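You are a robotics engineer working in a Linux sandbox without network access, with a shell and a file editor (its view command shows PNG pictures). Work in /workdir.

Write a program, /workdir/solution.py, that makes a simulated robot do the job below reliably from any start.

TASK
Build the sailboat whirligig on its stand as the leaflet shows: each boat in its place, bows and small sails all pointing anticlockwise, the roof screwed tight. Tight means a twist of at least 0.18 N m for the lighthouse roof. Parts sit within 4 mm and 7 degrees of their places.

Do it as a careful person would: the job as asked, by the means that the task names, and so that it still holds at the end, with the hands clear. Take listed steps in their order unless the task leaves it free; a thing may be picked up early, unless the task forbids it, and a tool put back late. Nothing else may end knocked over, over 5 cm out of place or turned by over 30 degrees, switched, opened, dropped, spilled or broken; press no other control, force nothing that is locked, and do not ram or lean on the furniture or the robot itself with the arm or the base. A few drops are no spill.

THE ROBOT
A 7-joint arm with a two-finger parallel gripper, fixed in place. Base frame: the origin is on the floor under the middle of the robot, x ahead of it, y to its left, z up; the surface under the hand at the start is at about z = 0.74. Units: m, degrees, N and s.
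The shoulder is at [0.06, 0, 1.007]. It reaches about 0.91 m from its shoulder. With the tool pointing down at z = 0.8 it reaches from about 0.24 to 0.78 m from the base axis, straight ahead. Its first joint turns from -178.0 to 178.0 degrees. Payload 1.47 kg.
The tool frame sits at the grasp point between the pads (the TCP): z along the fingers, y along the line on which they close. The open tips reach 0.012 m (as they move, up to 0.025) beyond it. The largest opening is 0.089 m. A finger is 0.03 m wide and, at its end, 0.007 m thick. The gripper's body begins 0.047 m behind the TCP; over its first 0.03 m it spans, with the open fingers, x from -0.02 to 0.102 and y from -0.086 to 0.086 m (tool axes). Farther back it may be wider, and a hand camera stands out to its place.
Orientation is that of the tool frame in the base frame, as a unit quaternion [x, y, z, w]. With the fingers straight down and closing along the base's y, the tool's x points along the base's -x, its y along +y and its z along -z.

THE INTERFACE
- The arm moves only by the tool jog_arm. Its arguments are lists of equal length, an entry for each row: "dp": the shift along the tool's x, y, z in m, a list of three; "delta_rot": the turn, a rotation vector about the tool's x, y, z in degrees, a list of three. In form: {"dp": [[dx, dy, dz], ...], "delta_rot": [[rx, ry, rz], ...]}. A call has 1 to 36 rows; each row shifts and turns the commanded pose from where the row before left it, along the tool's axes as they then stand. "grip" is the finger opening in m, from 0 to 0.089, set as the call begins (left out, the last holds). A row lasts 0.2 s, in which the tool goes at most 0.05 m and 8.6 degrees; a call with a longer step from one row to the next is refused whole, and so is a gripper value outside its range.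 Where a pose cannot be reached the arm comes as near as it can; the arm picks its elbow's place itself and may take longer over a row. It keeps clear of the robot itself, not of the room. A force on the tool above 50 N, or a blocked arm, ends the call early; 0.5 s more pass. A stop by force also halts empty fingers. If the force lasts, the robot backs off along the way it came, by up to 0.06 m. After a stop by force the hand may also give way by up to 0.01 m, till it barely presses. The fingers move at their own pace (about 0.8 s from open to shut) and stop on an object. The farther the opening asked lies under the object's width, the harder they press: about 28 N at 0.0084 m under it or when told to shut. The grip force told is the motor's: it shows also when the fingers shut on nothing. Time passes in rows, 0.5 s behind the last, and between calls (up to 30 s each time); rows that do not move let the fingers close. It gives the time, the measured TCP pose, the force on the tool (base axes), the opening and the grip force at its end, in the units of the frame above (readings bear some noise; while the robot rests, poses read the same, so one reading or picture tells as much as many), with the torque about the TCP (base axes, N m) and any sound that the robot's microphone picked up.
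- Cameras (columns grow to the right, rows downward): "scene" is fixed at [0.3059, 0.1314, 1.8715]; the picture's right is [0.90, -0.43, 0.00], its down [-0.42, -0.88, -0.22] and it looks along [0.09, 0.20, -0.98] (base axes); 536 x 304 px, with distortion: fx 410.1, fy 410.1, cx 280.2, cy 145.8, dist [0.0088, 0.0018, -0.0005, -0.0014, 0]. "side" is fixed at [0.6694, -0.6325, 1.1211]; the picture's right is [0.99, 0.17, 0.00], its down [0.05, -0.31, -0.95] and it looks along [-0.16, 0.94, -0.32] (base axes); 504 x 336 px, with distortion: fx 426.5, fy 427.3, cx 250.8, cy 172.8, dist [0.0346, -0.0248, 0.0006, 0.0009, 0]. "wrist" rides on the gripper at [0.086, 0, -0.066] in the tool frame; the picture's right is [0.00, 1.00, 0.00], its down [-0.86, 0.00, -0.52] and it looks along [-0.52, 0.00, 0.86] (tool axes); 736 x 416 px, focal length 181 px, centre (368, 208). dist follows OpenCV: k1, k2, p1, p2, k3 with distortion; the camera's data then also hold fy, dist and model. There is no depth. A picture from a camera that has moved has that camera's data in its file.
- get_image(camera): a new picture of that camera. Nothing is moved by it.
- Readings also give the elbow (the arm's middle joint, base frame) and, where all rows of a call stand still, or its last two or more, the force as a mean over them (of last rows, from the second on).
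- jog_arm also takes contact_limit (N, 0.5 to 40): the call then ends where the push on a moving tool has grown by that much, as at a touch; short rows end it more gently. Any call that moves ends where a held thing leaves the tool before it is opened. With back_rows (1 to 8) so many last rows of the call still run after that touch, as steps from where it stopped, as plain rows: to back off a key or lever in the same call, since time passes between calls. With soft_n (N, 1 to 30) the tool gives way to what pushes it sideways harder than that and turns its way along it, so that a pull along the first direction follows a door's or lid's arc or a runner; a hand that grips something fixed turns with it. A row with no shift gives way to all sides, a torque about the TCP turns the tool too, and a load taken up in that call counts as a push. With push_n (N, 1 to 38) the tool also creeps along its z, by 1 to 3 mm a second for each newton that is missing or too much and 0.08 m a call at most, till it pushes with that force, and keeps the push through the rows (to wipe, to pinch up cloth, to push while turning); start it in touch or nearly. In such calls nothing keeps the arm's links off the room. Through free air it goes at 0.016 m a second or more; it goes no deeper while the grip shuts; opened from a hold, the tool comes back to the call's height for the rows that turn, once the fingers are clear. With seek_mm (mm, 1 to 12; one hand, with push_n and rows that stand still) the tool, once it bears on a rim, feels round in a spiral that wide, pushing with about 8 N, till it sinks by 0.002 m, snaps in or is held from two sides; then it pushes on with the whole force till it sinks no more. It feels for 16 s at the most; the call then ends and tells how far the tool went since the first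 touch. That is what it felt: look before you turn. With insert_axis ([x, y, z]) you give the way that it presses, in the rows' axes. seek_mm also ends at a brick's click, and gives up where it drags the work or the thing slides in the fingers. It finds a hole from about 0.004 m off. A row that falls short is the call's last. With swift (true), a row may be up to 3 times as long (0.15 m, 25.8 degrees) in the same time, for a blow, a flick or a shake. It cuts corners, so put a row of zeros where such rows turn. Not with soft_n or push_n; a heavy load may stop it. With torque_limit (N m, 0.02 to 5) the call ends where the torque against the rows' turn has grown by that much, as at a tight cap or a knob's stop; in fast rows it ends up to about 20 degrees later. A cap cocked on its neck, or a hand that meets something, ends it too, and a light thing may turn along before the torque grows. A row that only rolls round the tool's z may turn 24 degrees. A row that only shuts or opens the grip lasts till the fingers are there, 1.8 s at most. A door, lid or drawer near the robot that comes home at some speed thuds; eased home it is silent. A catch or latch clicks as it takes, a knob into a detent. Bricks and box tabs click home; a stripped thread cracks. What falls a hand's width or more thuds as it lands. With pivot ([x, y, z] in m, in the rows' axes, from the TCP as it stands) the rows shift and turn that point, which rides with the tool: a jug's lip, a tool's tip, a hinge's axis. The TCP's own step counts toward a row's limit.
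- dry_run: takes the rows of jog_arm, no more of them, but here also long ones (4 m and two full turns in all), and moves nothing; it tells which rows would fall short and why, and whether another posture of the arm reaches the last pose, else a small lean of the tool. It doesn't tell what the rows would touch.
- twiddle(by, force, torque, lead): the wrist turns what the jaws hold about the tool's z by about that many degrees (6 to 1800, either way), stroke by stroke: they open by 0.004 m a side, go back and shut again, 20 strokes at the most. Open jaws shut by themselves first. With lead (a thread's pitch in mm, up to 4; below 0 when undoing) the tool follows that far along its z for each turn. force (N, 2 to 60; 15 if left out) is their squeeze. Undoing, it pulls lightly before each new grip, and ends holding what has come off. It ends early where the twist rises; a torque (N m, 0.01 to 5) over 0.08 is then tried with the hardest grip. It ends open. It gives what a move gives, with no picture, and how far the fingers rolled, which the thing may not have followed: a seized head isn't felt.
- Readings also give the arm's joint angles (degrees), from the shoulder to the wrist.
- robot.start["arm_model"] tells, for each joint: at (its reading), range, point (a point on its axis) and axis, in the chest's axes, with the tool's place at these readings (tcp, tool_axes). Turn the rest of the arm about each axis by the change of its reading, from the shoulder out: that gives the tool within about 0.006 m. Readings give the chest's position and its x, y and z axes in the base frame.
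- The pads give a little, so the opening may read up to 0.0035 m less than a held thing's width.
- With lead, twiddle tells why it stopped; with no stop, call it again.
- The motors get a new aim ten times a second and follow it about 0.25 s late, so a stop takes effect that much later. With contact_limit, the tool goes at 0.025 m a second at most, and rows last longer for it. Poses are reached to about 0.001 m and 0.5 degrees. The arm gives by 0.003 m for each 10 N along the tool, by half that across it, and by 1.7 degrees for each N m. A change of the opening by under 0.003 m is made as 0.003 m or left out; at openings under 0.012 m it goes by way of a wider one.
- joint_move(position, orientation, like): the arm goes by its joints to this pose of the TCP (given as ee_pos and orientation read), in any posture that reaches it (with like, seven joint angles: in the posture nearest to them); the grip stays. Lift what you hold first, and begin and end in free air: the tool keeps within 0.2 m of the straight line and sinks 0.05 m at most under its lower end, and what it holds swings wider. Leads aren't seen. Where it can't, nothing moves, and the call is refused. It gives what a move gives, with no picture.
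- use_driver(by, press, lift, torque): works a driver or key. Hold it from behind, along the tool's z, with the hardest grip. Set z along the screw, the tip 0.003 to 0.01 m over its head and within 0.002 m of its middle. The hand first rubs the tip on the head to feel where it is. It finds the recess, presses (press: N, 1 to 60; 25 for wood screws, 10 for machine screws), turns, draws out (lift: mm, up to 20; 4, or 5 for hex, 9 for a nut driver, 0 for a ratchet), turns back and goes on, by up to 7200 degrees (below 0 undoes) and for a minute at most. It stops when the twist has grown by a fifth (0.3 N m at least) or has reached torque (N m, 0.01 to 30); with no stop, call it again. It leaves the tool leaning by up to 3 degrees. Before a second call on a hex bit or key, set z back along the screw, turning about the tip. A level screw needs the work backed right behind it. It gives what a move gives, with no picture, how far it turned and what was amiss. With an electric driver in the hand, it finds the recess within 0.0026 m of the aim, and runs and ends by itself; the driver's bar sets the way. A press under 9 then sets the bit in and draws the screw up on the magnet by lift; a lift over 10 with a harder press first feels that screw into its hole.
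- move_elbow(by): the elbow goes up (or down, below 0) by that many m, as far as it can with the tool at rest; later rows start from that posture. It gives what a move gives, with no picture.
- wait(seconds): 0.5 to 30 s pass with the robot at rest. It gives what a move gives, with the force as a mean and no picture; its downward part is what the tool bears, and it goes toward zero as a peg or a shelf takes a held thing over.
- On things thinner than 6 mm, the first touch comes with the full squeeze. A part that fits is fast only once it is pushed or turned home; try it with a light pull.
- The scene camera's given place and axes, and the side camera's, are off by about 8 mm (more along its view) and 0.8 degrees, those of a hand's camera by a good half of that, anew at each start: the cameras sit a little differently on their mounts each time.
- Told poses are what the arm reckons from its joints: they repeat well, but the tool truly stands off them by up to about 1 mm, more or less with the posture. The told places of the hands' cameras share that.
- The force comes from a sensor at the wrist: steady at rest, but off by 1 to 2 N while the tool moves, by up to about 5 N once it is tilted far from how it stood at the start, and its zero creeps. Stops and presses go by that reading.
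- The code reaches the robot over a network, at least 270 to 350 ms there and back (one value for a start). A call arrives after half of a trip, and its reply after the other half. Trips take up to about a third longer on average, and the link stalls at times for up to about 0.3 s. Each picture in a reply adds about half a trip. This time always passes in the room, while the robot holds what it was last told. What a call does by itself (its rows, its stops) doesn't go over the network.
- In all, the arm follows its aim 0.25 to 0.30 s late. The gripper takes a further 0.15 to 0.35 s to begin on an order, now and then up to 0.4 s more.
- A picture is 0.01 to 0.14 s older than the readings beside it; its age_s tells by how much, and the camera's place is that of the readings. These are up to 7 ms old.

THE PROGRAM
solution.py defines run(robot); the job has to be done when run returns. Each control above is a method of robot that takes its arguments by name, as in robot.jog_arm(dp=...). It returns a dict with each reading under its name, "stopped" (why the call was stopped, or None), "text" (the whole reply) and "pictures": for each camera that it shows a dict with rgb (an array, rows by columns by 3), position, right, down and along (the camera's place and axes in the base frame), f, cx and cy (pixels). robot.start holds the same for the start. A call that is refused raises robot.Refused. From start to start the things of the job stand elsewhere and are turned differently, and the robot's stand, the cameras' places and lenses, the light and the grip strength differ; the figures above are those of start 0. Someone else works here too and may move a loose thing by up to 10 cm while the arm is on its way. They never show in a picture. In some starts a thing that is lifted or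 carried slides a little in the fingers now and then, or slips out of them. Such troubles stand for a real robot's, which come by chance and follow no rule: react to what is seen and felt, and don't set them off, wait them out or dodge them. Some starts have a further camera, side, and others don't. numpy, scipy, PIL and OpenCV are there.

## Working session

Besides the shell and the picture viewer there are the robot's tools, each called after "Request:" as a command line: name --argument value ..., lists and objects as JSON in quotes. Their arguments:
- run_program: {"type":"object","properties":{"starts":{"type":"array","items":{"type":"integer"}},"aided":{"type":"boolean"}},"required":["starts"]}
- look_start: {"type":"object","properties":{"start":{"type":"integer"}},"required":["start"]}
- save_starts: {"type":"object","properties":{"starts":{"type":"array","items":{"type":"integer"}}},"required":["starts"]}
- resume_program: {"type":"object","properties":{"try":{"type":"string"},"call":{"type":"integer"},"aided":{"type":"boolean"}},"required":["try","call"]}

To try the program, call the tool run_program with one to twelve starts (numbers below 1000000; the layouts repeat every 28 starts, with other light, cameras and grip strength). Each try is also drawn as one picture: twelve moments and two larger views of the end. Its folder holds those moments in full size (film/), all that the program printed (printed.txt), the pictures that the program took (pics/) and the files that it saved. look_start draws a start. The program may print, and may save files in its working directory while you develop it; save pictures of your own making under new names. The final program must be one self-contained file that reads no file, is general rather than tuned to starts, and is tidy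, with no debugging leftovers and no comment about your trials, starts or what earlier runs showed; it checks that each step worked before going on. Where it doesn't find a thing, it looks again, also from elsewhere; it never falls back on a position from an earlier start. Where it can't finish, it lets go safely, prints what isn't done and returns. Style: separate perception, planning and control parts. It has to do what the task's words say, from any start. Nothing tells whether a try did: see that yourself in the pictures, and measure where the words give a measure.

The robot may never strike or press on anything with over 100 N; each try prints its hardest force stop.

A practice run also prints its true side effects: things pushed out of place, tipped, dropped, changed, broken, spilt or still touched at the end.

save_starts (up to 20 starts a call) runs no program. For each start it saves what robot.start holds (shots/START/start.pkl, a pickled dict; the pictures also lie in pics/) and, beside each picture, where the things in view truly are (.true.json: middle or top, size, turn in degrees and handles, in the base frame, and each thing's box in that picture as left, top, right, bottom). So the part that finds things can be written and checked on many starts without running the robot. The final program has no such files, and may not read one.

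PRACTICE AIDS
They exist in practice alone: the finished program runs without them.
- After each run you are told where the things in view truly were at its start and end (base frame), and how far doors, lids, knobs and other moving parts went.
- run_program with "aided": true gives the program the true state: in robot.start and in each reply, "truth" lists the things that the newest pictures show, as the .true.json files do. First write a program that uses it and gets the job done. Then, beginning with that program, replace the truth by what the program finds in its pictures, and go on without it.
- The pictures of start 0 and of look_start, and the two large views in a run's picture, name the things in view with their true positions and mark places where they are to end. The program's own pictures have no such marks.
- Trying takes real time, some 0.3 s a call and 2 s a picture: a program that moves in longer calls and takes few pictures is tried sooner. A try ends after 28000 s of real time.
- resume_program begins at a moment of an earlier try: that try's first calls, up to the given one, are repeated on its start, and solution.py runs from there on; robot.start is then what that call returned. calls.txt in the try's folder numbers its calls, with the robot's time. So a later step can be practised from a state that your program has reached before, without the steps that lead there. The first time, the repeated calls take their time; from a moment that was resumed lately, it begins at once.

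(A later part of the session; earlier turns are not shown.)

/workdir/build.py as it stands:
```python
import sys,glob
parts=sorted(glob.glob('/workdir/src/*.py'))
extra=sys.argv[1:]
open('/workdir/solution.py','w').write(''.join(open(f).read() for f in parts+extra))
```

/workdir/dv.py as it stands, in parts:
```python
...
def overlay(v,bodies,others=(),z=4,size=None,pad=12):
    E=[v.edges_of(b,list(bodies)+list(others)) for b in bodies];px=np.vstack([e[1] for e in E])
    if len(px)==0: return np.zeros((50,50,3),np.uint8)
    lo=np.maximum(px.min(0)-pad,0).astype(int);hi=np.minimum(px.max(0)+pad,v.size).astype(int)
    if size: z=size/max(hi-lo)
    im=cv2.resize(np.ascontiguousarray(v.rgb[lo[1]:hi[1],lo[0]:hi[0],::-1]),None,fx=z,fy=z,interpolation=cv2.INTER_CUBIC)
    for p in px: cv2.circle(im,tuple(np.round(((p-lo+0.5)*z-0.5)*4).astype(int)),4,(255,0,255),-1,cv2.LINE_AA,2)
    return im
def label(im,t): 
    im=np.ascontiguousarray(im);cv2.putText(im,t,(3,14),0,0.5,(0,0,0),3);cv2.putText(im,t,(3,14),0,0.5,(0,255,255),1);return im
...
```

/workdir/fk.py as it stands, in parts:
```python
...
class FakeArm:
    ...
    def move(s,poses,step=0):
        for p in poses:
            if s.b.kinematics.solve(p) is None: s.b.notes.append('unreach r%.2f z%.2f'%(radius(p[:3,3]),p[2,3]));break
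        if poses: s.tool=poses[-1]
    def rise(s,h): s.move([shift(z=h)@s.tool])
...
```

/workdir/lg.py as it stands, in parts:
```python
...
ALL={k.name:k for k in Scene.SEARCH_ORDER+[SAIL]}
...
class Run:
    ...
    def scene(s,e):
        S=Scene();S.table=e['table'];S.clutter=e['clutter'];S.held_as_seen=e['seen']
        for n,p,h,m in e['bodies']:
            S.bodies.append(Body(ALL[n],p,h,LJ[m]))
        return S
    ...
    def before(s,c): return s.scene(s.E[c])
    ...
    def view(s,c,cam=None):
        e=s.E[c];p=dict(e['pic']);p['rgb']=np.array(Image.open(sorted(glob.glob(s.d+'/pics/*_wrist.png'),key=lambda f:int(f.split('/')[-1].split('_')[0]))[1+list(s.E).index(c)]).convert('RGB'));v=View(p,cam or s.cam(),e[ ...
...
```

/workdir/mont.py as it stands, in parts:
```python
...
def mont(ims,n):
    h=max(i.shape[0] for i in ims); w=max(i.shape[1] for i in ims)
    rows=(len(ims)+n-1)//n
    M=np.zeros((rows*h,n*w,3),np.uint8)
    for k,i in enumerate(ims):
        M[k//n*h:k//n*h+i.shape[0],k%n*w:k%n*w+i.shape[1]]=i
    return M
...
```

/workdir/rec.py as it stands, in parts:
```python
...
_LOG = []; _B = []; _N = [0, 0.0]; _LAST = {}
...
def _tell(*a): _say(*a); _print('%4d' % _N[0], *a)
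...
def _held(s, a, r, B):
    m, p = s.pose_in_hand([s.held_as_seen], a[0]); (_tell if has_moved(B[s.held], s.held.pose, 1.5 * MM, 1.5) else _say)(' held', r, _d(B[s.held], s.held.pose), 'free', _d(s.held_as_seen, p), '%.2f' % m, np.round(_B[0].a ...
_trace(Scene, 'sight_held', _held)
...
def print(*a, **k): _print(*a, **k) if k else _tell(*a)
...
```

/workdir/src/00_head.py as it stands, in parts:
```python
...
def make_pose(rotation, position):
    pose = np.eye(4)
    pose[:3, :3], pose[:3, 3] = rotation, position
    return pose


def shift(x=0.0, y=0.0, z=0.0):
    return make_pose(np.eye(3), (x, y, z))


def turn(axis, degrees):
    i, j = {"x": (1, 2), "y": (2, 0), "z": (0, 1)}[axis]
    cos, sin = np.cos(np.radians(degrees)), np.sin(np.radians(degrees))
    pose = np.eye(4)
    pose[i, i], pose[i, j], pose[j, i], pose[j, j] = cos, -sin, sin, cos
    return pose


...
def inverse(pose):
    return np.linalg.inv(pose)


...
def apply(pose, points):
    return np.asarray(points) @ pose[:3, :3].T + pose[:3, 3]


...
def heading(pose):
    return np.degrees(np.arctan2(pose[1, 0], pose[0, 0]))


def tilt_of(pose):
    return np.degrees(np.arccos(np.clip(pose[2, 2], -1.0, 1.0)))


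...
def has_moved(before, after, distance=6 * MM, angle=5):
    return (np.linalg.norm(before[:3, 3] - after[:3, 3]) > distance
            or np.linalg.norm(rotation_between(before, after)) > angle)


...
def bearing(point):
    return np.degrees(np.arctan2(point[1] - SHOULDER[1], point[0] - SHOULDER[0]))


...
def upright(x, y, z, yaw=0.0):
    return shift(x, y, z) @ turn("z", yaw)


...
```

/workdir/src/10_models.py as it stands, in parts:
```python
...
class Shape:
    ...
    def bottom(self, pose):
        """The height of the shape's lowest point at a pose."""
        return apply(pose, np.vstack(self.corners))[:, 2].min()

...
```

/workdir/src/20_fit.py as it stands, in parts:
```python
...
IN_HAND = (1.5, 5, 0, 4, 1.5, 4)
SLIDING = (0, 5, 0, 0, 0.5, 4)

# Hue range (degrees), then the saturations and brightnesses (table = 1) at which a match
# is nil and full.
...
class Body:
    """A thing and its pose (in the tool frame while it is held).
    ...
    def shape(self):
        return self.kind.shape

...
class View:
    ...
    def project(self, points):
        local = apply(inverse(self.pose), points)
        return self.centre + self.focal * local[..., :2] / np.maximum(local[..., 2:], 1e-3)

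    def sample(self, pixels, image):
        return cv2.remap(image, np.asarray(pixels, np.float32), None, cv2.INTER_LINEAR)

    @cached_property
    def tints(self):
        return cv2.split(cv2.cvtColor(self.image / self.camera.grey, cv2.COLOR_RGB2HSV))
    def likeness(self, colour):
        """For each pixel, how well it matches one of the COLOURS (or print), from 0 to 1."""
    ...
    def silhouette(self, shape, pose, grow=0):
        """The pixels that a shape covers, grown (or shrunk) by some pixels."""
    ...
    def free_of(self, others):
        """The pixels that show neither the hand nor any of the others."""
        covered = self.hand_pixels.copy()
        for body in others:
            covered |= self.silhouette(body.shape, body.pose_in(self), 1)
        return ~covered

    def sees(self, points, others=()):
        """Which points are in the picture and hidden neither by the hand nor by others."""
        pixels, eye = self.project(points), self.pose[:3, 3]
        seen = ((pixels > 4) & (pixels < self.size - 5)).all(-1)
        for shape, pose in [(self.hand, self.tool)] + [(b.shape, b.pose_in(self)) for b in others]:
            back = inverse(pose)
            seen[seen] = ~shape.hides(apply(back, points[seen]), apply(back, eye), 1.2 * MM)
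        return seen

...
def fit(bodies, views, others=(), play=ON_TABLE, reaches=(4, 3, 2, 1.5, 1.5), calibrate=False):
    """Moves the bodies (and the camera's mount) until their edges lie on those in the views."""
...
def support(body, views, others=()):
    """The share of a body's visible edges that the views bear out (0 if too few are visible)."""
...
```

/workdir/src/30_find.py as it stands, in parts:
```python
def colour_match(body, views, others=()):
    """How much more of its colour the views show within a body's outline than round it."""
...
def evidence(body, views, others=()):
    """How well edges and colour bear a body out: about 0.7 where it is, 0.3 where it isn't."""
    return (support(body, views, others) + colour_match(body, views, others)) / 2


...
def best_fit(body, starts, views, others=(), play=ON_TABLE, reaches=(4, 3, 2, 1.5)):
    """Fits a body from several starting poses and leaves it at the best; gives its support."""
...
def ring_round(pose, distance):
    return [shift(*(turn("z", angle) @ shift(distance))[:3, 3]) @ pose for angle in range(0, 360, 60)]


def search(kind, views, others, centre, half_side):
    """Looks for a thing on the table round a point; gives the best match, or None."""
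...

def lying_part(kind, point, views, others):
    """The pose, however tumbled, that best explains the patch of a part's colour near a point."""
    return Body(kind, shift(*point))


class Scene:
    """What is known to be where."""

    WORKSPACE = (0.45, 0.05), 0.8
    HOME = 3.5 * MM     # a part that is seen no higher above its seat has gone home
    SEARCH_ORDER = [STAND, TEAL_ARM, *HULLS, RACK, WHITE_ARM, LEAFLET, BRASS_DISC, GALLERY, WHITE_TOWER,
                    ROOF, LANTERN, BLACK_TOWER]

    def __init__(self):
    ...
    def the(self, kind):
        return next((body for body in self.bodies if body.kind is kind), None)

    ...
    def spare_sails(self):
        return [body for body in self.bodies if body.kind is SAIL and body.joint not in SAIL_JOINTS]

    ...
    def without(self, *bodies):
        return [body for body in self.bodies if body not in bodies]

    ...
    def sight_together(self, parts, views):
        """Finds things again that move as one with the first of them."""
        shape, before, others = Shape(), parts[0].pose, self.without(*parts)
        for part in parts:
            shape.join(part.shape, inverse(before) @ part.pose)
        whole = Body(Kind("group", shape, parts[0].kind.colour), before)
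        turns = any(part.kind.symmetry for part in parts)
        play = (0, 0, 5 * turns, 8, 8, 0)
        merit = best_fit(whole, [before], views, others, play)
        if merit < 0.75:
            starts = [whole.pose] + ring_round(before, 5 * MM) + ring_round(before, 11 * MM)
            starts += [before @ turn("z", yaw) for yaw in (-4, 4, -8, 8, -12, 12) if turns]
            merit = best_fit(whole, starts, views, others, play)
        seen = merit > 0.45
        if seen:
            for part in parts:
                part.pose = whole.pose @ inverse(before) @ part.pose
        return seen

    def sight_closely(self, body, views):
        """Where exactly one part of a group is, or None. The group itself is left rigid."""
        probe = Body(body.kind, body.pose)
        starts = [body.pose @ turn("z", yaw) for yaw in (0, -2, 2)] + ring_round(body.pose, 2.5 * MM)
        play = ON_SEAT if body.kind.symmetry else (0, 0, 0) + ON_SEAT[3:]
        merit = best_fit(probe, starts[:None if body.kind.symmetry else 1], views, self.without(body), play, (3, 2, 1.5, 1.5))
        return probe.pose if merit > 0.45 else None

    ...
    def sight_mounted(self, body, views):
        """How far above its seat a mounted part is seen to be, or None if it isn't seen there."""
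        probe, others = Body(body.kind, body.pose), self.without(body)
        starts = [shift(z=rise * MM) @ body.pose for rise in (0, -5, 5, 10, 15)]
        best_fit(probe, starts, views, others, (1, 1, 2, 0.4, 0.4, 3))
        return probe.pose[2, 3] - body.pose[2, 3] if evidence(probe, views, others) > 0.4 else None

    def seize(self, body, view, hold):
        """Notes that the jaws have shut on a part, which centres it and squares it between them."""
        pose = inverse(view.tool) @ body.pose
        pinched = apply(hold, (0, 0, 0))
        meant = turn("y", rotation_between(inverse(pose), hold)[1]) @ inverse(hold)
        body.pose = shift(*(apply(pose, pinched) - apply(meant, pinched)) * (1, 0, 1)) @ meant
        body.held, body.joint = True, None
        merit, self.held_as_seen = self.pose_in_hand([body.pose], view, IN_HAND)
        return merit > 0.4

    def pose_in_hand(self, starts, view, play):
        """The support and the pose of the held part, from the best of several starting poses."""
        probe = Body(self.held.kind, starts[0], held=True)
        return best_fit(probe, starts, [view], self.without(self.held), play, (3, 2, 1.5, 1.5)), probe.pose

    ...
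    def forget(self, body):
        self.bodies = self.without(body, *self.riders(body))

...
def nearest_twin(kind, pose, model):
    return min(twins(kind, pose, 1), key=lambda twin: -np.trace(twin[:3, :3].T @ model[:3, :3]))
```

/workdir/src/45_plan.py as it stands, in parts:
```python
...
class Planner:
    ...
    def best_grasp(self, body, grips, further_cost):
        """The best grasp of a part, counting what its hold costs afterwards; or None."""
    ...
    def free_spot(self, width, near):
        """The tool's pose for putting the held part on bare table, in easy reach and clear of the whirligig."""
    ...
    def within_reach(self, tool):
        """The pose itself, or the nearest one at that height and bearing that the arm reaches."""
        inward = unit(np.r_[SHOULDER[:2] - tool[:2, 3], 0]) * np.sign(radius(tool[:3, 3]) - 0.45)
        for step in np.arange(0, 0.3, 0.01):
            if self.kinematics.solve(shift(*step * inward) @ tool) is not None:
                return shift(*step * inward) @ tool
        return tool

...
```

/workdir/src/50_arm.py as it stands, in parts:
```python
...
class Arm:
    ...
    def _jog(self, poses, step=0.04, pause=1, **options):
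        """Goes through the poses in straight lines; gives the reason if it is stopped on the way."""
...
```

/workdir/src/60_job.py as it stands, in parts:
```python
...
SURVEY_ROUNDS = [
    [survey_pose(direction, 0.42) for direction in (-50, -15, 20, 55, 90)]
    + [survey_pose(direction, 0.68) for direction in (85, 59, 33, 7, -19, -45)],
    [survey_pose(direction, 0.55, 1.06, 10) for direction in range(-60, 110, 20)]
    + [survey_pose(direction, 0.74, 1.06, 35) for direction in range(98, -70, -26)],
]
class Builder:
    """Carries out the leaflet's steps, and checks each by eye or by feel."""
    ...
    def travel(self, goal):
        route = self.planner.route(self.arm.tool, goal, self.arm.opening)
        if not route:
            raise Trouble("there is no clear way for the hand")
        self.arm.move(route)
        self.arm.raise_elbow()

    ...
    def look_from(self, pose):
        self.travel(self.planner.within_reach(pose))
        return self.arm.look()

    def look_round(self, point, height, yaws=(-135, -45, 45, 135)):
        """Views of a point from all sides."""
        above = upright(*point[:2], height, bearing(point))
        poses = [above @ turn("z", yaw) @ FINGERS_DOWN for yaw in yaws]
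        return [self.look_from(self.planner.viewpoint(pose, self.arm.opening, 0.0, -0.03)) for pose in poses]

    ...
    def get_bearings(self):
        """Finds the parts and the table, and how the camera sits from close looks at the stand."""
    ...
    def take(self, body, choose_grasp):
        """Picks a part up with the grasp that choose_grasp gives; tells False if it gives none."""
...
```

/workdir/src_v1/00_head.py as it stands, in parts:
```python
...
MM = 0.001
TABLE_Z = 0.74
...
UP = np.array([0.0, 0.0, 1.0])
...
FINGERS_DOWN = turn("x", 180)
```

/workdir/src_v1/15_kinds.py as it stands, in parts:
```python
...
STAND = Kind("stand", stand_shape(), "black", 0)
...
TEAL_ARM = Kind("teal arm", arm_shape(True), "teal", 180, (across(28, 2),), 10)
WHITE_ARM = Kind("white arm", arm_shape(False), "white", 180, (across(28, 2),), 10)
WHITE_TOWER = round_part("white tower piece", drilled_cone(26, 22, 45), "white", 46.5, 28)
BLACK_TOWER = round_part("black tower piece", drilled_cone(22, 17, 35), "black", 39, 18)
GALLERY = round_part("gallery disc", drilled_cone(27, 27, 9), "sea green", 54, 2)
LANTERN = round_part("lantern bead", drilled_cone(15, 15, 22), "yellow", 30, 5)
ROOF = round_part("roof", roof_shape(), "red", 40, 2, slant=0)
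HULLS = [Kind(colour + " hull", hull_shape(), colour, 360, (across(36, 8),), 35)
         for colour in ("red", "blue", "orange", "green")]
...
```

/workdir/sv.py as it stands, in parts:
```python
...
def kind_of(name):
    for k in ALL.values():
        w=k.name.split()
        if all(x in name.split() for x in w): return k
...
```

```bash
cd /workdir && python3 - <<'EOF'
p='src/30_find.py'; s=open(p).read()
a=s.index("        turns = any(part.kind.symmetry for part in parts)"); b=s.index("    def sight_closely")
s=s[:a]+'''        turns = any(part.kind.symmetry for part in parts)

        def starts():
            yield [before]
            yield ([whole.pose] + ring_round(before, 5 * MM) + ring_round(before, 11 * MM)
                   + [before @ turn("z", yaw) for yaw in (-4, 4, -8, 8, -12, 12) if turns])
            moved = search(parts[0].kind, views, others, parts[0].middle, 0.13 + parts[0].shape.extent)
            place = nearest_twin(moved.kind, moved.pose, before) if moved else before
            yield [whole.pose] + [place @ turn("z", yaw) for yaw in range(-42, 45, 6) if turns or yaw == 0]

        for poses, enough in zip(starts(), (0.75, 0.6, 0.45)):
            if best_fit(whole, poses, views, others, (0, 0, 5 * turns, 8, 8, 0)) > enough:
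                for part in parts:
                    part.pose = whole.pose @ inverse(before) @ part.pose
                return True
        return False

'''+s[b:]
a=s.index("        probe, others = Body(body.kind, body.pose), self.without(body)\n        starts = [shift(z=rise"); b=s.index("    def seize")
s=s[:a]+'''        probe, others = Body(body.kind, body.pose), self.without(body)
        for rises in ((0, -5, 5, 10, 15), np.arange(20, body.joint.depth / MM + 10, 5)):
            best_fit(probe, [shift(z=rise * MM) @ body.pose for rise in rises], views, others, (1, 1, 2, 0.4, 0.4, 3))
            if evidence(probe, views, others) > 0.4:
                return probe.pose[2, 3] - body.pose[2, 3]
        return None

'''+s[b:]
open(p,'w').write(s)
s=open('rec.py').read()
s=s.replace("s.pose_in_hand([s.held_as_seen], a[0])","s.pose_in_hand([s.held_as_seen], a[0], IN_HAND)")
open('rec.py','w').write(s)
EOF
cat > exp/e9.py <<'EOF'

def _true_of(b, kind, near):
    T = [t for t in _LOG[-1]['truth'] if all(w in t['name'].split() for w in kind.name.split())]
    return min(T, key=lambda t: np.linalg.norm(t['centre'] - near), default=None)
def _run(robot):
    b = Builder(robot); b.get_bearings(); rng = np.random.default_rng(int(b.scene.the(STAND).pose[0, 3] * 1e4))
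    S = b.scene; dropped = []
    todo = S.spare_sails() + [S.the(k) for k in (ROOF, LANTERN, BLACK_TOWER, WHITE_TOWER, GALLERY, *HULLS, TEAL_ARM, WHITE_ARM)]
    for n, body in enumerate(todo):
        try:
            if not b.take(body, lambda: b.planner.best_grasp(body, body.kind.grips[:1], lambda g, h: 0.0)): continue
            if n < 3:
                b.arm.move([shift(*rng.normal(0, 0.006 * n, 2), rng.uniform(-0.04, 0.02)) @ b.arm.tool])
            else:
                spot = b.planner.free_spot(b.width, b.arm.tool)
                b.travel(b.planner.within_reach(shift(z=rng.uniform(0.08, 0.12)) @ spot))
                b.arm.move([b.arm.tool @ turn('x', rng.choice([-1, 1]) * rng.uniform(35, 55)) @ turn('y', rng.uniform(-15, 15))])
            near = apply(b.arm.tool @ body.pose, body.shape.middle)
            b.arm._jog([], pause=5, grip=0.088); S.forget(body); b.arm.rise(0.05)
            b.look_from(upright(*near[:2], 1.0, bearing(near)) @ FINGERS_DOWN); t = _true_of(b, body.kind, near * (1, 1, 0) + (0, 0, 0.75))
            _tell('dropped', body.kind.name, t and (t['centre'], t['yaw'], t['tilt']))
            if t:
                p = np.array(t['centre']); b.look_round(p + np.r_[rng.normal(0, 0.008, 2), 0], p[2] + 0.11)
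                S.clutter = np.vstack([S.clutter, p + [(0, 0, 0), (.03, 0, 0), (-.03, 0, 0), (0, .03, 0), (0, -.03, 0)] * np.array((1, 1, 0))]) if n >= 3 else S.clutter
        except Trouble as t:
            _tell('trouble', t); b.arm._jog([], pause=5, grip=0.088); S.forget(body); b.arm.rise(0.05)
    for pose in SURVEY_ROUNDS[0]: b.look_from(pose)
EOF
python3 build.py rec.py exp/e9.py
```

```text
(no output)
```

Request:
run_program --starts '[4,12]' --aided true

```text
start 4: the program ran to its end; ended at 1015 s after 393 calls; force stops 0; side effects: none; picture: runs/021_start4/film.png
truly, at the start (base frame, m): whirligig stand middle [0.366, 0.091, 0.834], turned 45.0 degrees; brass bearing disc middle [0.528, 0.01, 0.744], turned -68.0 degrees; teal cross arm middle [0.47, 0.21, 0.756], turned 0.0 degrees; white cross arm middle [0.623, 0.262, 0.756], turned 3.0 degrees; red boat hull middle [0.454, -0.356, 0.752], turned -94.0 degrees; wooden sail middle [0.419, 0.449, 0.81], turned -113.0 degrees; blue boat hull middle [0.418, -0.508, 0.752], turned -37.0 degrees; wooden sail middle [0.483, 0.421, 0.81], turned -113.0 degrees; orange boat hull middle [0.368, -0.215, 0.752], turned 69.0 degrees; wooden sail middle [0.547, 0.394, 0.81], turned -113.0 degrees; green boat hull middle [0.618, -0.506, 0.752], turned 114.0 degrees; wooden sail middle [0.611, 0.366, 0.81], turned -113.0 degrees; white tower piece middle [0.583, -0.168, 0.762], turned -67.0 degrees; black tower piece middle [0.463, -0.248, 0.757], turned -156.0 degrees; gallery disc middle [0.68, -0.233, 0.744], turned 18.0 degrees; lantern bead middle [0.385, -0.318, 0.751], turned 123.0 degrees
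truly, at the end (base frame, m): whirligig stand middle [0.366, 0.091, 0.834], turned 45.0 degrees; brass bearing disc middle [0.528, 0.01, 0.744], turned -68.0 degrees; teal cross arm middle [0.614, -0.192, 0.754], turned -81.0 degrees; white cross arm middle [0.613, 0.197, 0.754], turned 37.0 degrees; red boat hull middle [0.49, -0.311, 0.752], turned -77.0 degrees; wooden sail middle [0.271, 0.483, 0.742], turned -80.0 degrees; blue boat hull middle [0.423, -0.51, 0.752], turned -56.0 degrees; wooden sail middle [0.483, 0.421, 0.81], turned -113.0 degrees; orange boat hull middle [0.347, -0.18, 0.752], turned 161.0 degrees; wooden sail middle [0.6, 0.367, 0.762], turned -110.0 degrees; green boat hull middle [0.538, -0.456, 0.752], turned 88.0 degrees; wooden sail middle [0.618, 0.478, 0.742], turned 130.0 degrees; white tower piece middle [0.669, -0.121, 0.762], turned -11.0 degrees; black tower piece middle [0.495, -0.2, 0.757], turned 93.0 degrees; gallery disc middle [0.679, -0.202, 0.744], turned 10.0 degrees; lantern bead middle [0.365, -0.314, 0.751], turned 103.0 degrees
  49 dropped sail ([0.546, 0.394, 0.81], -110.0, 0)
  72 dropped sail ([0.534, 0.39, 0.824], -110.0, 0)
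  86 trouble the hand touched something on its way to the sail
 103 dropped sail ([0.483, 0.421, 0.81], -113.0, 0)
 128 dropped roof None
 143 dropped lantern bead ([0.365, -0.314, 0.751], 103.0, 0)
 166 dropped black tower piece ([0.495, -0.2, 0.757], 93.0, 180)
 189 dropped white tower piece ([0.669, -0.121, 0.762], -11.0, 180)
 212 dropped gallery disc ([0.679, -0.202, 0.744], 10.0, 0)
 236 dropped red hull ([0.49, -0.311, 0.752], -77.0, 0)
 259 dropped blue hull ([0.423, -0.51, 0.752], -56.0, 0)
 287 dropped orange hull ([0.347, -0.18, 0.752], 161.0, 180)
 310 dropped green hull ([0.538, -0.456, 0.752], 88.0, 0)
 334 dropped teal arm ([0.614, -0.192, 0.754], -81.0, 90)
 357 dropped white arm ([0.613, 0.197, 0.754], 37.0, 90)

start 12: the program ran to its end; ended at 898 s after 334 calls; force stops 0; side effects: none; picture: runs/021_start12/film.png
truly, at the start (base frame, m): whirligig stand middle [0.443, 0.33, 0.834], turned -47.0 degrees; brass bearing disc middle [0.619, 0.381, 0.744], turned 112.0 degrees; teal cross arm middle [0.363, 0.498, 0.756], turned -156.0 degrees; white cross arm middle [0.365, 0.687, 0.756], turned -136.0 degrees; red boat hull middle [0.486, 0.018, 0.752], turned -87.0 degrees; wooden sail middle [0.118, 0.595, 0.81], turned -50.0 degrees; blue boat hull middle [0.632, -0.116, 0.752], turned 116.0 degrees; wooden sail middle [0.171, 0.64, 0.81], turned -50.0 degrees; orange boat hull middle [0.361, 0.214, 0.752], turned 47.0 degrees; wooden sail middle [0.225, 0.686, 0.81], turned -50.0 degrees; green boat hull middle [0.712, -0.004, 0.752], turned -26.0 degrees; wooden sail middle [0.278, 0.731, 0.81], turned -50.0 degrees; white tower piece middle [0.666, 0.2, 0.762], turned 13.0 degrees; black tower piece middle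 [0.472, 0.155, 0.757], turned 56.0 degrees; gallery disc middle [0.777, 0.148, 0.744], turned 107.0 degrees; lantern bead middle [0.633, 0.285, 0.751], turned 100.0 degrees
truly, at the end (base frame, m): whirligig stand middle [0.443, 0.33, 0.834], turned -47.0 degrees; brass bearing disc middle [0.619, 0.381, 0.744], turned 112.0 degrees; teal cross arm middle [0.191, 0.479, 0.756], turned -167.0 degrees; white cross arm middle [0.365, 0.687, 0.756], turned -136.0 degrees; red boat hull middle [0.571, 0.176, 0.76], turned 139.0 degrees; wooden sail middle [0.111, 0.607, 0.81], turned -50.0 degrees; blue boat hull middle [0.679, -0.094, 0.752], turned 120.0 degrees; wooden sail middle [0.178, 0.646, 0.824], turned -49.0 degrees; orange boat hull middle [0.361, 0.214, 0.752], turned 47.0 degrees; wooden sail middle [0.243, 0.656, 0.824], turned -49.0 degrees; green boat hull middle [0.743, -0.021, 0.758], turned 23.0 degrees; wooden sail middle [0.302, 0.394, 0.742], turned -104.0 degrees; white tower piece middle [0.717, 0.145, 0.762], turned 43.0 degrees; black tower piece middle [0.574, 0.097, 0.76], turned 24.0 degrees; gallery disc middle [0.678, 0.254, 0.744], turned -101.0 degrees; lantern bead middle [0.387, 0.189, 0.755], turned 1.0 degrees
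  50 dropped sail ([0.11, 0.607, 0.81], -50.0, 15)
  73 dropped sail ([0.177, 0.646, 0.824], -49.0, 0)
  96 dropped sail ([0.242, 0.656, 0.824], -49.0, 0)
 119 dropped sail ([0.292, 0.42, 0.754], -103.0, 98)
 142 dropped roof None
 158 dropped lantern bead ([0.388, 0.19, 0.755], 2.0, 90)
 182 dropped black tower piece ([0.574, 0.097, 0.76], 24.0, 97)
 207 dropped white tower piece ([0.717, 0.145, 0.762], 43.0, 180)
 231 dropped gallery disc ([0.678, 0.254, 0.744], -101.0, 180)
 254 dropped red hull ([0.571, 0.176, 0.76], 139.0, 34)
 281 dropped blue hull ([0.679, -0.094, 0.752], 120.0, 0)
 295 trouble the hand touched something on its way to the orange hull
 312 dropped green hull ([0.743, -0.021, 0.758], 23.0, 90)
 332 trouble the hand didn't get to where it was sent
ble(stopped or "the hand didn't get to where it was sent")
<run_path>.Trouble: the hand didn't get to where it was sent
```

```bash
cd /workdir; tail -25 runs/021_start12/trace.txt | cut -c1-220; grep -E "STOP|trouble" runs/021*/trace.txt | cut -c1-250; cat mont.py; python3 -c "
from lg import *
for r in ('021_start4','021_start12'):
    R=Run(r);print(r,[(c,'R' if 'look_round' in e['stack'] else e['stack'][-2][:4] if len(e['stack'])>1 else 'L') for c,e in R.E.items()][15:])
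"
```

```text
 334  898.2 Traceback (most recent call last):
  File "solution.py", line 2044, in _run
    b.arm.move([b.arm.tool @ turn('x', rng.choice([-1, 1]) * rng.uniform(35, 55)) @ turn('y', rng.uniform(-15, 15))])
    ~~~~~~~~~~^^^^^^^^^^^^^^^^^^^^^^^^^^^^^^^^^^^^^^^^^^^^^^^^^^^^^^^^^^^^^^^^^^^^^^^^^^^^^^^^^^^^^^^^^^^^^^^^^^^^^^^
  File "solution.py", line 1525, in move
    raise Trouble(stopped or "the hand didn't get to where it was sent")
<run_path>.Trouble: the hand didn't get to where it was sent

During handling of the above exception, another exception occurred:

Traceback (most recent call last):
  File "solution.py", line 2025, in run
    try: _run(_Robot(robot))
         ~~~~^^^^^^^^^^^^^^^
  File "solution.py", line 2053, in _run
    _tell('trouble', t); b.arm._jog([], pause=5, grip=0.088); S.forget(body); b.arm.rise(0.05)
                                                                              ~~~~~~~~~~^^^^^^
  File "solution.py", line 1528, in rise
    self.move([shift(z=height) @ self.tool], step=0.02)
    ~~~~~~~~~^^^^^^^^^^^^^^^^^^^^^^^^^^^^^^^^^^^^^^^^^^
  File "solution.py", line 1525, in move
    raise Trouble(stopped or "the hand didn't get to where it was sent")
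<run_path>.Trouble: the hand didn't get to where it was sent

 334  898.2 END cpu 92 real 454
runs/021_start12/trace.txt: 295  804.4 trouble the hand touched something on its way to the orange hull
runs/021_start12/trace.txt: 332  893.8 trouble the hand didn't get to where it was sent
runs/021_start12/trace.txt:    _tell('trouble', t); b.arm._jog([], pause=5, grip=0.088); S.forget(body); b.arm.rise(0.05)
runs/021_start4/trace.txt:  86  263.3 trouble the hand touched something on its way to the sail
import pickle,numpy as np,cv2,sys
def mont(ims,n):
    h=max(i.shape[0] for i in ims); w=max(i.shape[1] for i in ims)
    rows=(len(ims)+n-1)//n
    M=np.zeros((rows*h,n*w,3),np.uint8)
    for k,i in enumerate(ims):
        M[k//n*h:k//n*h+i.shape[0],k%n*w:k%n*w+i.shape[1]]=i
    return M
if __name__=='__main__':
    for c in ['scene','side','wrist']:
        for a in range(0,36,12):
            ims=[]
            for k in range(a,a+12):
                s=pickle.load(open('shots/%d/start.pkl'%k,'rb'))
                if c not in s['pictures']: continue
                im=s['pictures'][c]['rgb'][:,:,::-1].copy()
                cv2.putText(im,str(k),(5,20),0,0.7,(0,255,255),2)
                ims.append(im)
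            cv2.imwrite('v/m_%s_%d.png'%(c,a),mont(ims,3))
021_start4 [(37, 'reac'), (40, 'take'), (42, 'L'), (49, 'L'), (52, 'R'), (54, 'R'), (56, 'R'), (58, 'R'), (61, 'reac'), (64, 'take'), (66, 'L'), (72, 'L'), (74, 'R'), (76, 'R'), (78, 'R'), (81, 'R'), (84, 'reac'), (91, 'reac'), (94, 'take'), (96, 'L'), (103, 'L'), (106, 'R'), (108, 'R'), (110, 'R'), (112, 'R'), (116, 'reac'), (119, 'take'), (121, 'L'), (128, 'L'), (131, 'reac'), (134, 'take'), (136, 'L'), (143, 'L'), (145, 'R'), (147, 'R'), (149, 'R'), (151, 'R'), (154, 'reac'), (157, 'take'), (159, 'L'), (166, 'L'), (168, 'R'), (170, 'R'), (172, 'R'), (174, 'R'), (177, 'reac'), (180, 'take'), (182, 'L'), (189, 'L'), (191, 'R'), (193, 'R'), (195, 'R'), (197, 'R'), (200, 'reac'), (203, 'take'), (205, 'L'), (212, 'L'), (214, 'R'), (216, 'R'), (218, 'R'), (220, 'R'), (224, 'reac'), (227, 'take'), (229, 'L'), (236, 'L'), (238, 'R'), (240, 'R'), (242, 'R'), (244, 'R'), (247, 'reac'), (250, 'take'), (252, 'L'), (259, 'L'), (262, 'R'), (264, 'R'), (266, 'R'), (268, 'R'), (272, 'reac'), (275, 'reac'), (278, 'take'), (280, 'L'), (287, 'L'), (289, 'R'), (291, 'R'), (293, 'R'), (295, 'R'), (298, 'reac'), (301, 'take'), (303, 'L'), (310, 'L'), (313, 'R'), (315, 'R'), (317, 'R'), (319, 'R'), (322, 'reac'), (325, 'take'), (327, 'L'), (334, 'L'), (336, 'R'), (338, 'R'), (340, 'R'), (342, 'R'), (345, 'reac'), (348, 'take'), (350, 'L'), (357, 'L'), (359, 'R'), (361, 'R'), (363, 'R'), (365, 'R'), (369, 'L'), (372, 'L'), (375, 'L'), (378, 'L'), (381, 'L'), (383, 'L'), (385, 'L'), (387, 'L'), (389, 'L'), (391, 'L'), (393, 'L')]
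021_start12 [(39, 'reac'), (42, 'take'), (44, 'L'), (50, 'L'), (52, 'R'), (54, 'R'), (56, 'R'), (59, 'R'), (62, 'reac'), (65, 'take'), (67, 'L'), (73, 'L'), (75, 'R'), (77, 'R'), (79, 'R'), (82, 'R'), (85, 'reac'), (88, 'take'), (90, 'L'), (96, 'L'), (98, 'R'), (100, 'R'), (102, 'R'), (104, 'R'), (107, 'reac'), (110, 'take'), (112, 'L'), (119, 'L'), (121, 'R'), (123, 'R'), (125, 'R'), (127, 'R'), (130, 'reac'), (133, 'take'), (135, 'L'), (142, 'L'), (145, 'reac'), (148, 'take'), (150, 'L'), (158, 'L'), (160, 'R'), (162, 'R'), (164, 'R'), (166, 'R'), (169, 'reac'), (172, 'take'), (174, 'L'), (182, 'L'), (185, 'R'), (188, 'R'), (190, 'R'), (192, 'R'), (195, 'reac'), (198, 'take'), (200, 'L'), (207, 'L'), (210, 'R'), (212, 'R'), (214, 'R'), (216, 'R'), (219, 'reac'), (222, 'take'), (224, 'L'), (231, 'L'), (233, 'R'), (235, 'R'), (237, 'R'), (239, 'R'), (242, 'reac'), (245, 'take'), (247, 'L'), (254, 'L'), (256, 'R'), (259, 'R'), (262, 'R'), (265, 'R'), (269, 'reac'), (272, 'take'), (274, 'L'), (281, 'L'), (283, 'R'), (285, 'R'), (287, 'R'), (290, 'R'), (293, 'reac'), (300, 'reac'), (303, 'take'), (305, 'L'), (312, 'L'), (314, 'R'), (316, 'R'), (318, 'R'), (321, 'R'), (324, 'reac'), (327, 'take'), (329, 'L')]
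```

View /workdir/runs/021_start12/film.png

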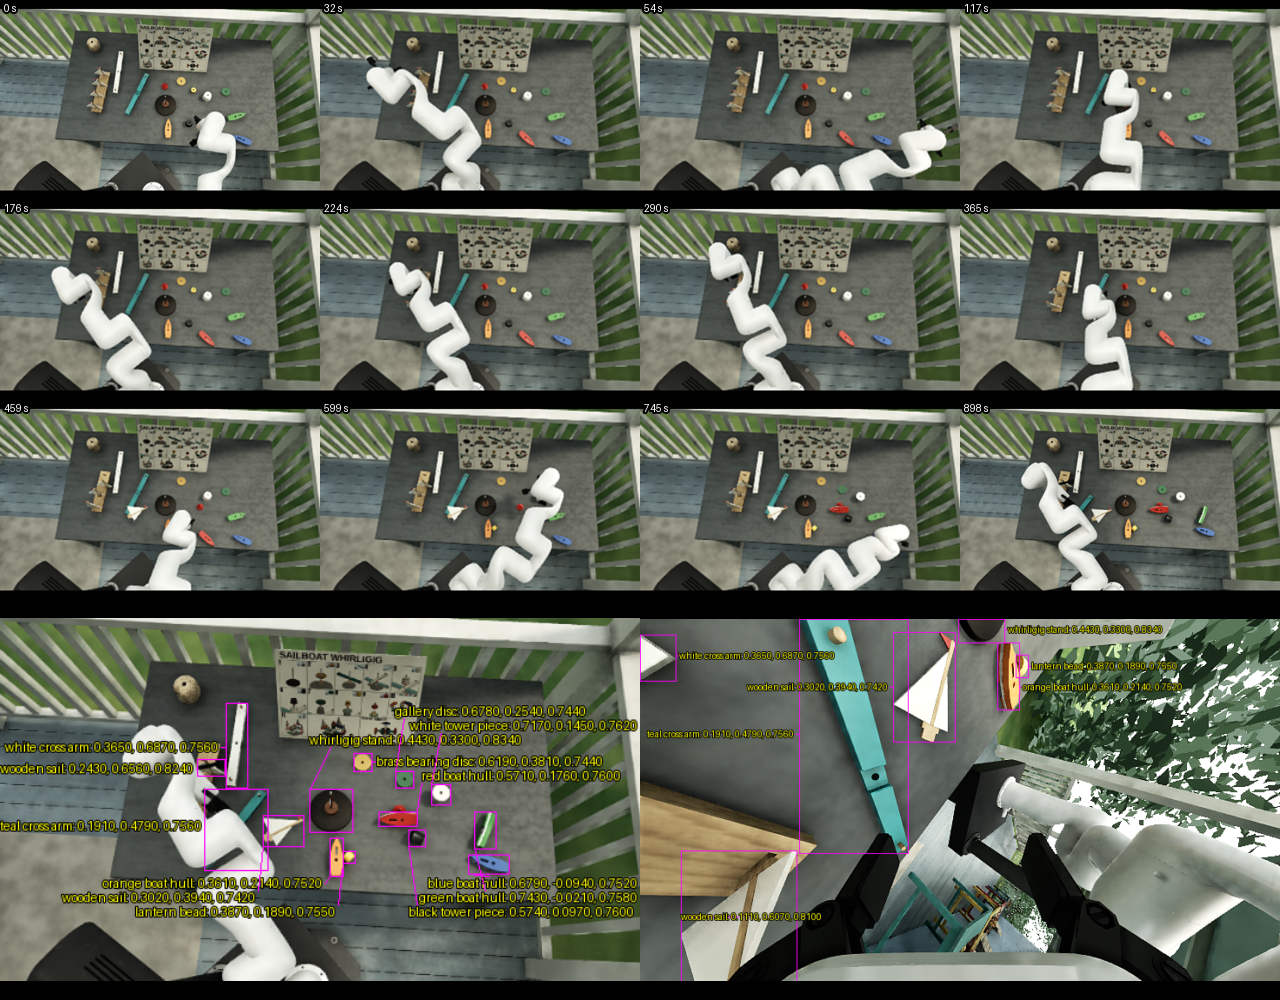

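```bash
cd /workdir && python3 - <<'EOF'
p='src/30_find.py'; s=open(p).read()
a=s.index("def lying_part("); b=s.index("class Scene:")
s=s[:a]+'''def outline_poses(kind, point, views, others):
    """Poses near a point in which a part keeps within the patches of its colour, the best first."""
    random = np.random.default_rng(0)
    skin = 0.92 * (random.choice(kind.shape.skin, 60) - kind.shape.middle)
    fields = [(view, view.colour_distance(kind.colour, others)) for view in views]

    def score(rotations, middles):
        points = np.einsum("nij,kj->nki", rotations.as_matrix(), skin) + middles[:, None]
        lift = np.maximum(TABLE_Z + MM - points[..., 2].min(1), 0)[:, None] * UP
        outside = sum(view.sample(view.project(points + lift[:, None]), field).mean(1) for view, field in fields)
        return outside / len(fields) + 25 * (middles + lift - point)[:, 2], middles + lift

    sides = [np.eye(4), turn("x", 180)] + [turn(axis, angle) for axis, angle in product("xy", (90, -90))]
    rotations = Rotation.from_matrix([(turn("z", yaw) @ side)[:3, :3] for side, yaw in product(sides, range(0, 360, 15))])
    costs, middles = score(rotations, np.tile(point, (len(rotations), 1)))
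    for spread in np.geomspace(1, 0.05, 200):
        steps = random.normal(0, spread, (len(costs), 6)) * (random.random((len(costs), 6)) < 0.5)
        turned = Rotation.from_rotvec(0.3 * steps[:, :3]) * rotations
        trial, moved = score(turned, middles + 0.02 * steps[:, 3:])
        better = trial < costs
        costs[better], middles[better], rotations[better] = trial[better], moved[better], turned[better]
    return [make_pose(rotations[index].as_matrix(), middles[index]) @ shift(*-kind.shape.middle)
            for index in np.argsort(costs)]


def lying_part(kind, point, views, others):
    """The part in the pose, however tumbled, that best explains what is seen near a point."""
    def alike(first, second):
        return not has_moved(nearest_twin(kind, first, second), second, 8 * MM, 15)

    starts = []
    for pose in outline_poses(kind, point, views, others):
        if len(starts) < 8 and not any(alike(pose, start) for start in starts):
            starts.append(pose)
    found = []
    for start in starts:
        body = Body(kind, start)
        fit([body], views, others, TUMBLED, (8, 6, 4, 3, 2, 1.5))
        found.append((evidence(body, views, others), body))
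    return max(found, key=lambda item: item[0])[1]


'''+s[b:]
open(p,'w').write(s)
p='src/20_fit.py'; s=open(p).read()
s=s.replace("SLIDING = (0, 5, 0, 0, 0.5, 4)\n","SLIDING = (0, 5, 0, 0, 0.5, 4)\nTUMBLED = (8, 8, 8, 6, 6, 6)\n")
s=s.replace('''    def sees(self, points, others=()):''','''    def colour_distance(self, colour, others):
        """For each pixel, how far off the nearest one of a colour is; little where others cover it."""
        free = self.free_of(others)
        distance = cv2.distanceTransform(np.uint8(~free | (self.likeness(colour) < 0.4)), cv2.DIST_L2, 3)
        return np.where(free, 6 * np.log1p(distance / 6), np.minimum(distance, 3)).astype(np.float32)

    def sees(self, points, others=()):''')
s=s.replace("cv2.INTER_LINEAR)\n\n    @cached_property\n    def tints","cv2.INTER_LINEAR,\n                         borderMode=cv2.BORDER_REPLICATE)\n\n    @cached_property\n    def tints")
open(p,'w').write(s)
EOF
cat > ly.py <<'EOF'
from sv import *
import re
def quads(r):
    R=Run(r);Q=[]
    for l in open(R.d+'/trace.txt'):
        m=re.match(r'\s*(\d+) .*dropped (.*?) (\(\[.*)',l)
        if m:
            c=int(m[1]);cs=[k for k in R.E if k>c][:4];Q.append((r,c,m[2],eval(m[3]),cs))
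    return Q
def one(q):
    r,c,name,(p,yaw,tilt),cs=q;R=Run(r);S=R.before(cs[0]);V=[R.view(k) for k in cs];t0=time.time()
    T=[t for k in cs for t in R.E[k]['truth'] if kind_of(t['name']) is ALL[name]];t=min(T,key=lambda t:np.linalg.norm(np.array(t['centre'])-p));p=t['centre'];tilt=t['tilt'];yaw=t['yaw']
    pt=np.array(p)+np.random.default_rng(c).normal(0,0.01,3)
    b=lying_part(ALL[name],pt,V,S.bodies)
    txt='%s %d %s err %s tilt %.0f/%d yaw %.0f/%d sup %.2f col %.2f bot %.1f T%.1f'%(r,c,name,((b.middle-p)/MM).round(1),tilt_of(b.pose),tilt,heading(b.pose),yaw,support(b,V,S.bodies),colour_match(b,V,S.bodies),(b.shape.bottom(b.pose)-TABLE_Z)/MM,time.time()-t0)
    return txt,label(overlay(V[1],[b],S.bodies,size=240),'%d %s'%(c,name))
if __name__=='__main__':
    Q=[q for r in ('021_start4','021_start12') for q in quads(r)]
    if sys.argv[1:]: Q=[q for q in Q if str(q[1]) in sys.argv[1:]]
    ims=[]
    with Pool(2) as p:
        for txt,im in p.imap(one,Q): print(txt,flush=True);ims.append(im)
    cv2.imwrite('v/a.png',mont(ims,6))
EOF
export OMP_NUM_THREADS=1 OPENBLAS_NUM_THREADS=1; time python3 ly.py
```

```text
021_start4 49 sail err [ 72.4  82.7 -67.3] tilt 90/0 yaw 129/-110 sup 0.85 col 0.93 bot -0.5 T3.0
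021_start4 72 sail err [ 85.1  85.3 -71.3] tilt 104/0 yaw 126/-110 sup 0.44 col 0.79 bot -6.4 T1.8
021_start4 103 sail err [132.7  50.8 -45.5] tilt 106/0 yaw -49/-113 sup 0.40 col 0.64 bot -5.1 T2.2
021_start4 143 lantern bead err [-0.5  0.3  0.7] tilt 180/0 yaw -146/103 sup 0.92 col 0.95 bot 0.7 T2.4
021_start4 166 black tower piece err [-8.3  4.3 -6.9] tilt 109/180 yaw 59/93 sup 0.38 col 0.43 bot -11.7 T1.8
021_start4 189 white tower piece err [-0.7 -0.9  0.8] tilt 180/180 yaw -108/-11 sup 0.90 col 0.73 bot 0.2 T2.5
021_start4 212 gallery disc err [-0.8 -0.7  0.7] tilt 1/0 yaw -43/10 sup 0.86 col 0.79 bot -0.3 T1.9
021_start4 236 red hull err [-1.2 -0.6  4.7] tilt 177/0 yaw -78/-77 sup 0.94 col 0.86 bot 3.7 T1.4
021_start4 259 blue hull err [-1.4  1.5  7.1] tilt 171/0 yaw -56/-56 sup 0.94 col 0.65 bot 4.3 T1.9
021_start4 287 orange hull err [-0.8 -0.  13.9] tilt 177/180 yaw 160/161 sup 0.87 col 0.52 bot 12.9 T1.4
021_start4 310 green hull err [-0.7  1.9  5.2] tilt 178/0 yaw 88/88 sup 0.91 col 0.59 bot 2.8 T1.8
021_start4 334 teal arm err [-15.   -2.4   0.1] tilt 93/90 yaw 99/-81 sup 0.66 col 0.87 bot 0.1 T1.6
021_start4 357 white arm err [5.4 3.4 0.3] tilt 91/90 yaw -143/37 sup 0.74 col 0.69 bot 0.2 T1.4
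021_start12 50 sail err [ 45.1  14.9 -62.8] tilt 96/15 yaw -32/-50 sup 0.37 col 0.05 bot -11.7 T1.8
021_start12 73 sail err [-24.5 -23.7 -62.6] tilt 88/0 yaw -42/-49 sup 0.45 col 0.12 bot -1.9 T1.5
021_start12 96 sail err [-112.2  -38.1  -52.5] tilt 105/0 yaw 156/-49 sup 0.38 col 0.17 bot -4.0 T1.6
021_start12 119 sail err [-0.1 -0.3 -0.3] tilt 98/98 yaw -104/-103 sup 0.84 col 0.73 bot -0.4 T2.3
021_start12 158 lantern bead err [ 0.  -0.3  0.6] tilt 91/90 yaw -178/2 sup 0.87 col 0.83 bot 0.4 T1.7
021_start12 182 black tower piece err [ 0.3 -0.6 -0.2] tilt 96/97 yaw -2/24 sup 0.74 col 0.58 bot -0.1 T1.7
021_start12 207 white tower piece err [ 0.8  0.  -0.6] tilt 180/180 yaw -86/43 sup 0.85 col 0.47 bot -1.3 T1.6
021_start12 231 gallery disc err [ 0.6 -0.3 -1. ] tilt 0/180 yaw 118/-101 sup 0.85 col 0.71 bot -1.7 T2.5
021_start12 254 red hull err [ 0.7  0.9 -0.5] tilt 32/34 yaw 139/139 sup 0.86 col 0.82 bot -0.5 T1.2
021_start12 281 blue hull err [ 0.7 -0.3 -1. ] tilt 1/0 yaw 120/120 sup 0.89 col 0.76 bot -1.5 T1.2
021_start12 312 green hull err [ 1.1 -2.2  0.3] tilt 98/90 yaw 24/23 sup 0.66 col 0.64 bot -1.9 T1.5
real	0m24.710s
user	0m46.244s
sys	0m0.309s
```

View /workdir/v/a.png

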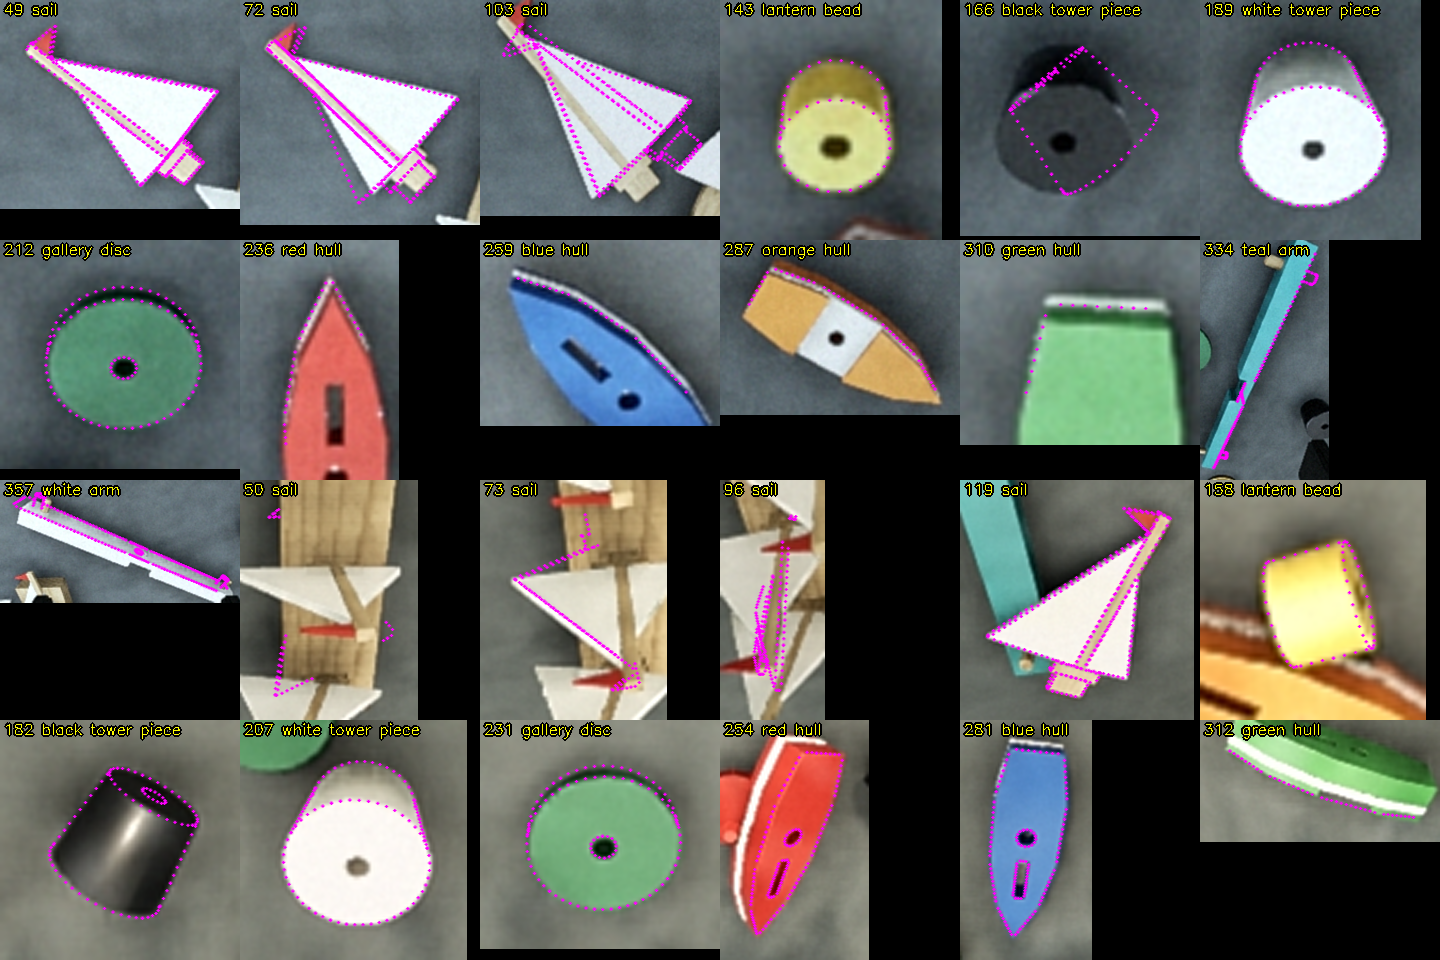

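```bash
cd /workdir && cat > q3.py <<'EOF'
from ly import *
ims=[]
for r,c in (('021_start12',73),('021_start12',50),('021_start4',166)):
    q=[q for q in quads(r) if q[1]==c][0];R=Run(r);S=R.before(q[4][0]);k=ALL[q[2]]
    for cc in q[4][:4:1]:
        v=R.view(cc);px=v.project(np.array(q[3][0]));x,y=np.clip(px.astype(int),(100,90),(636,326));sl=np.s_[y-90:y+90,x-100:x+100]
        own=v.likeness(k.colour);rival=np.zeros_like(own)
        for b in S.bodies: rival=np.maximum(rival,v.silhouette(b.shape,b.pose,1)*v.likeness(b.kind.colour))
        m=np.dstack([v.free_of(S.bodies)*0.4,np.clip(own-rival,0,1),own])*255
        ims+=[v.rgb[sl][...,::-1],m[sl].astype(np.uint8)]
cv2.imwrite('v/a.png',mont(ims,8))
EOF
python3 q3.py
```

```text
(no output)
```

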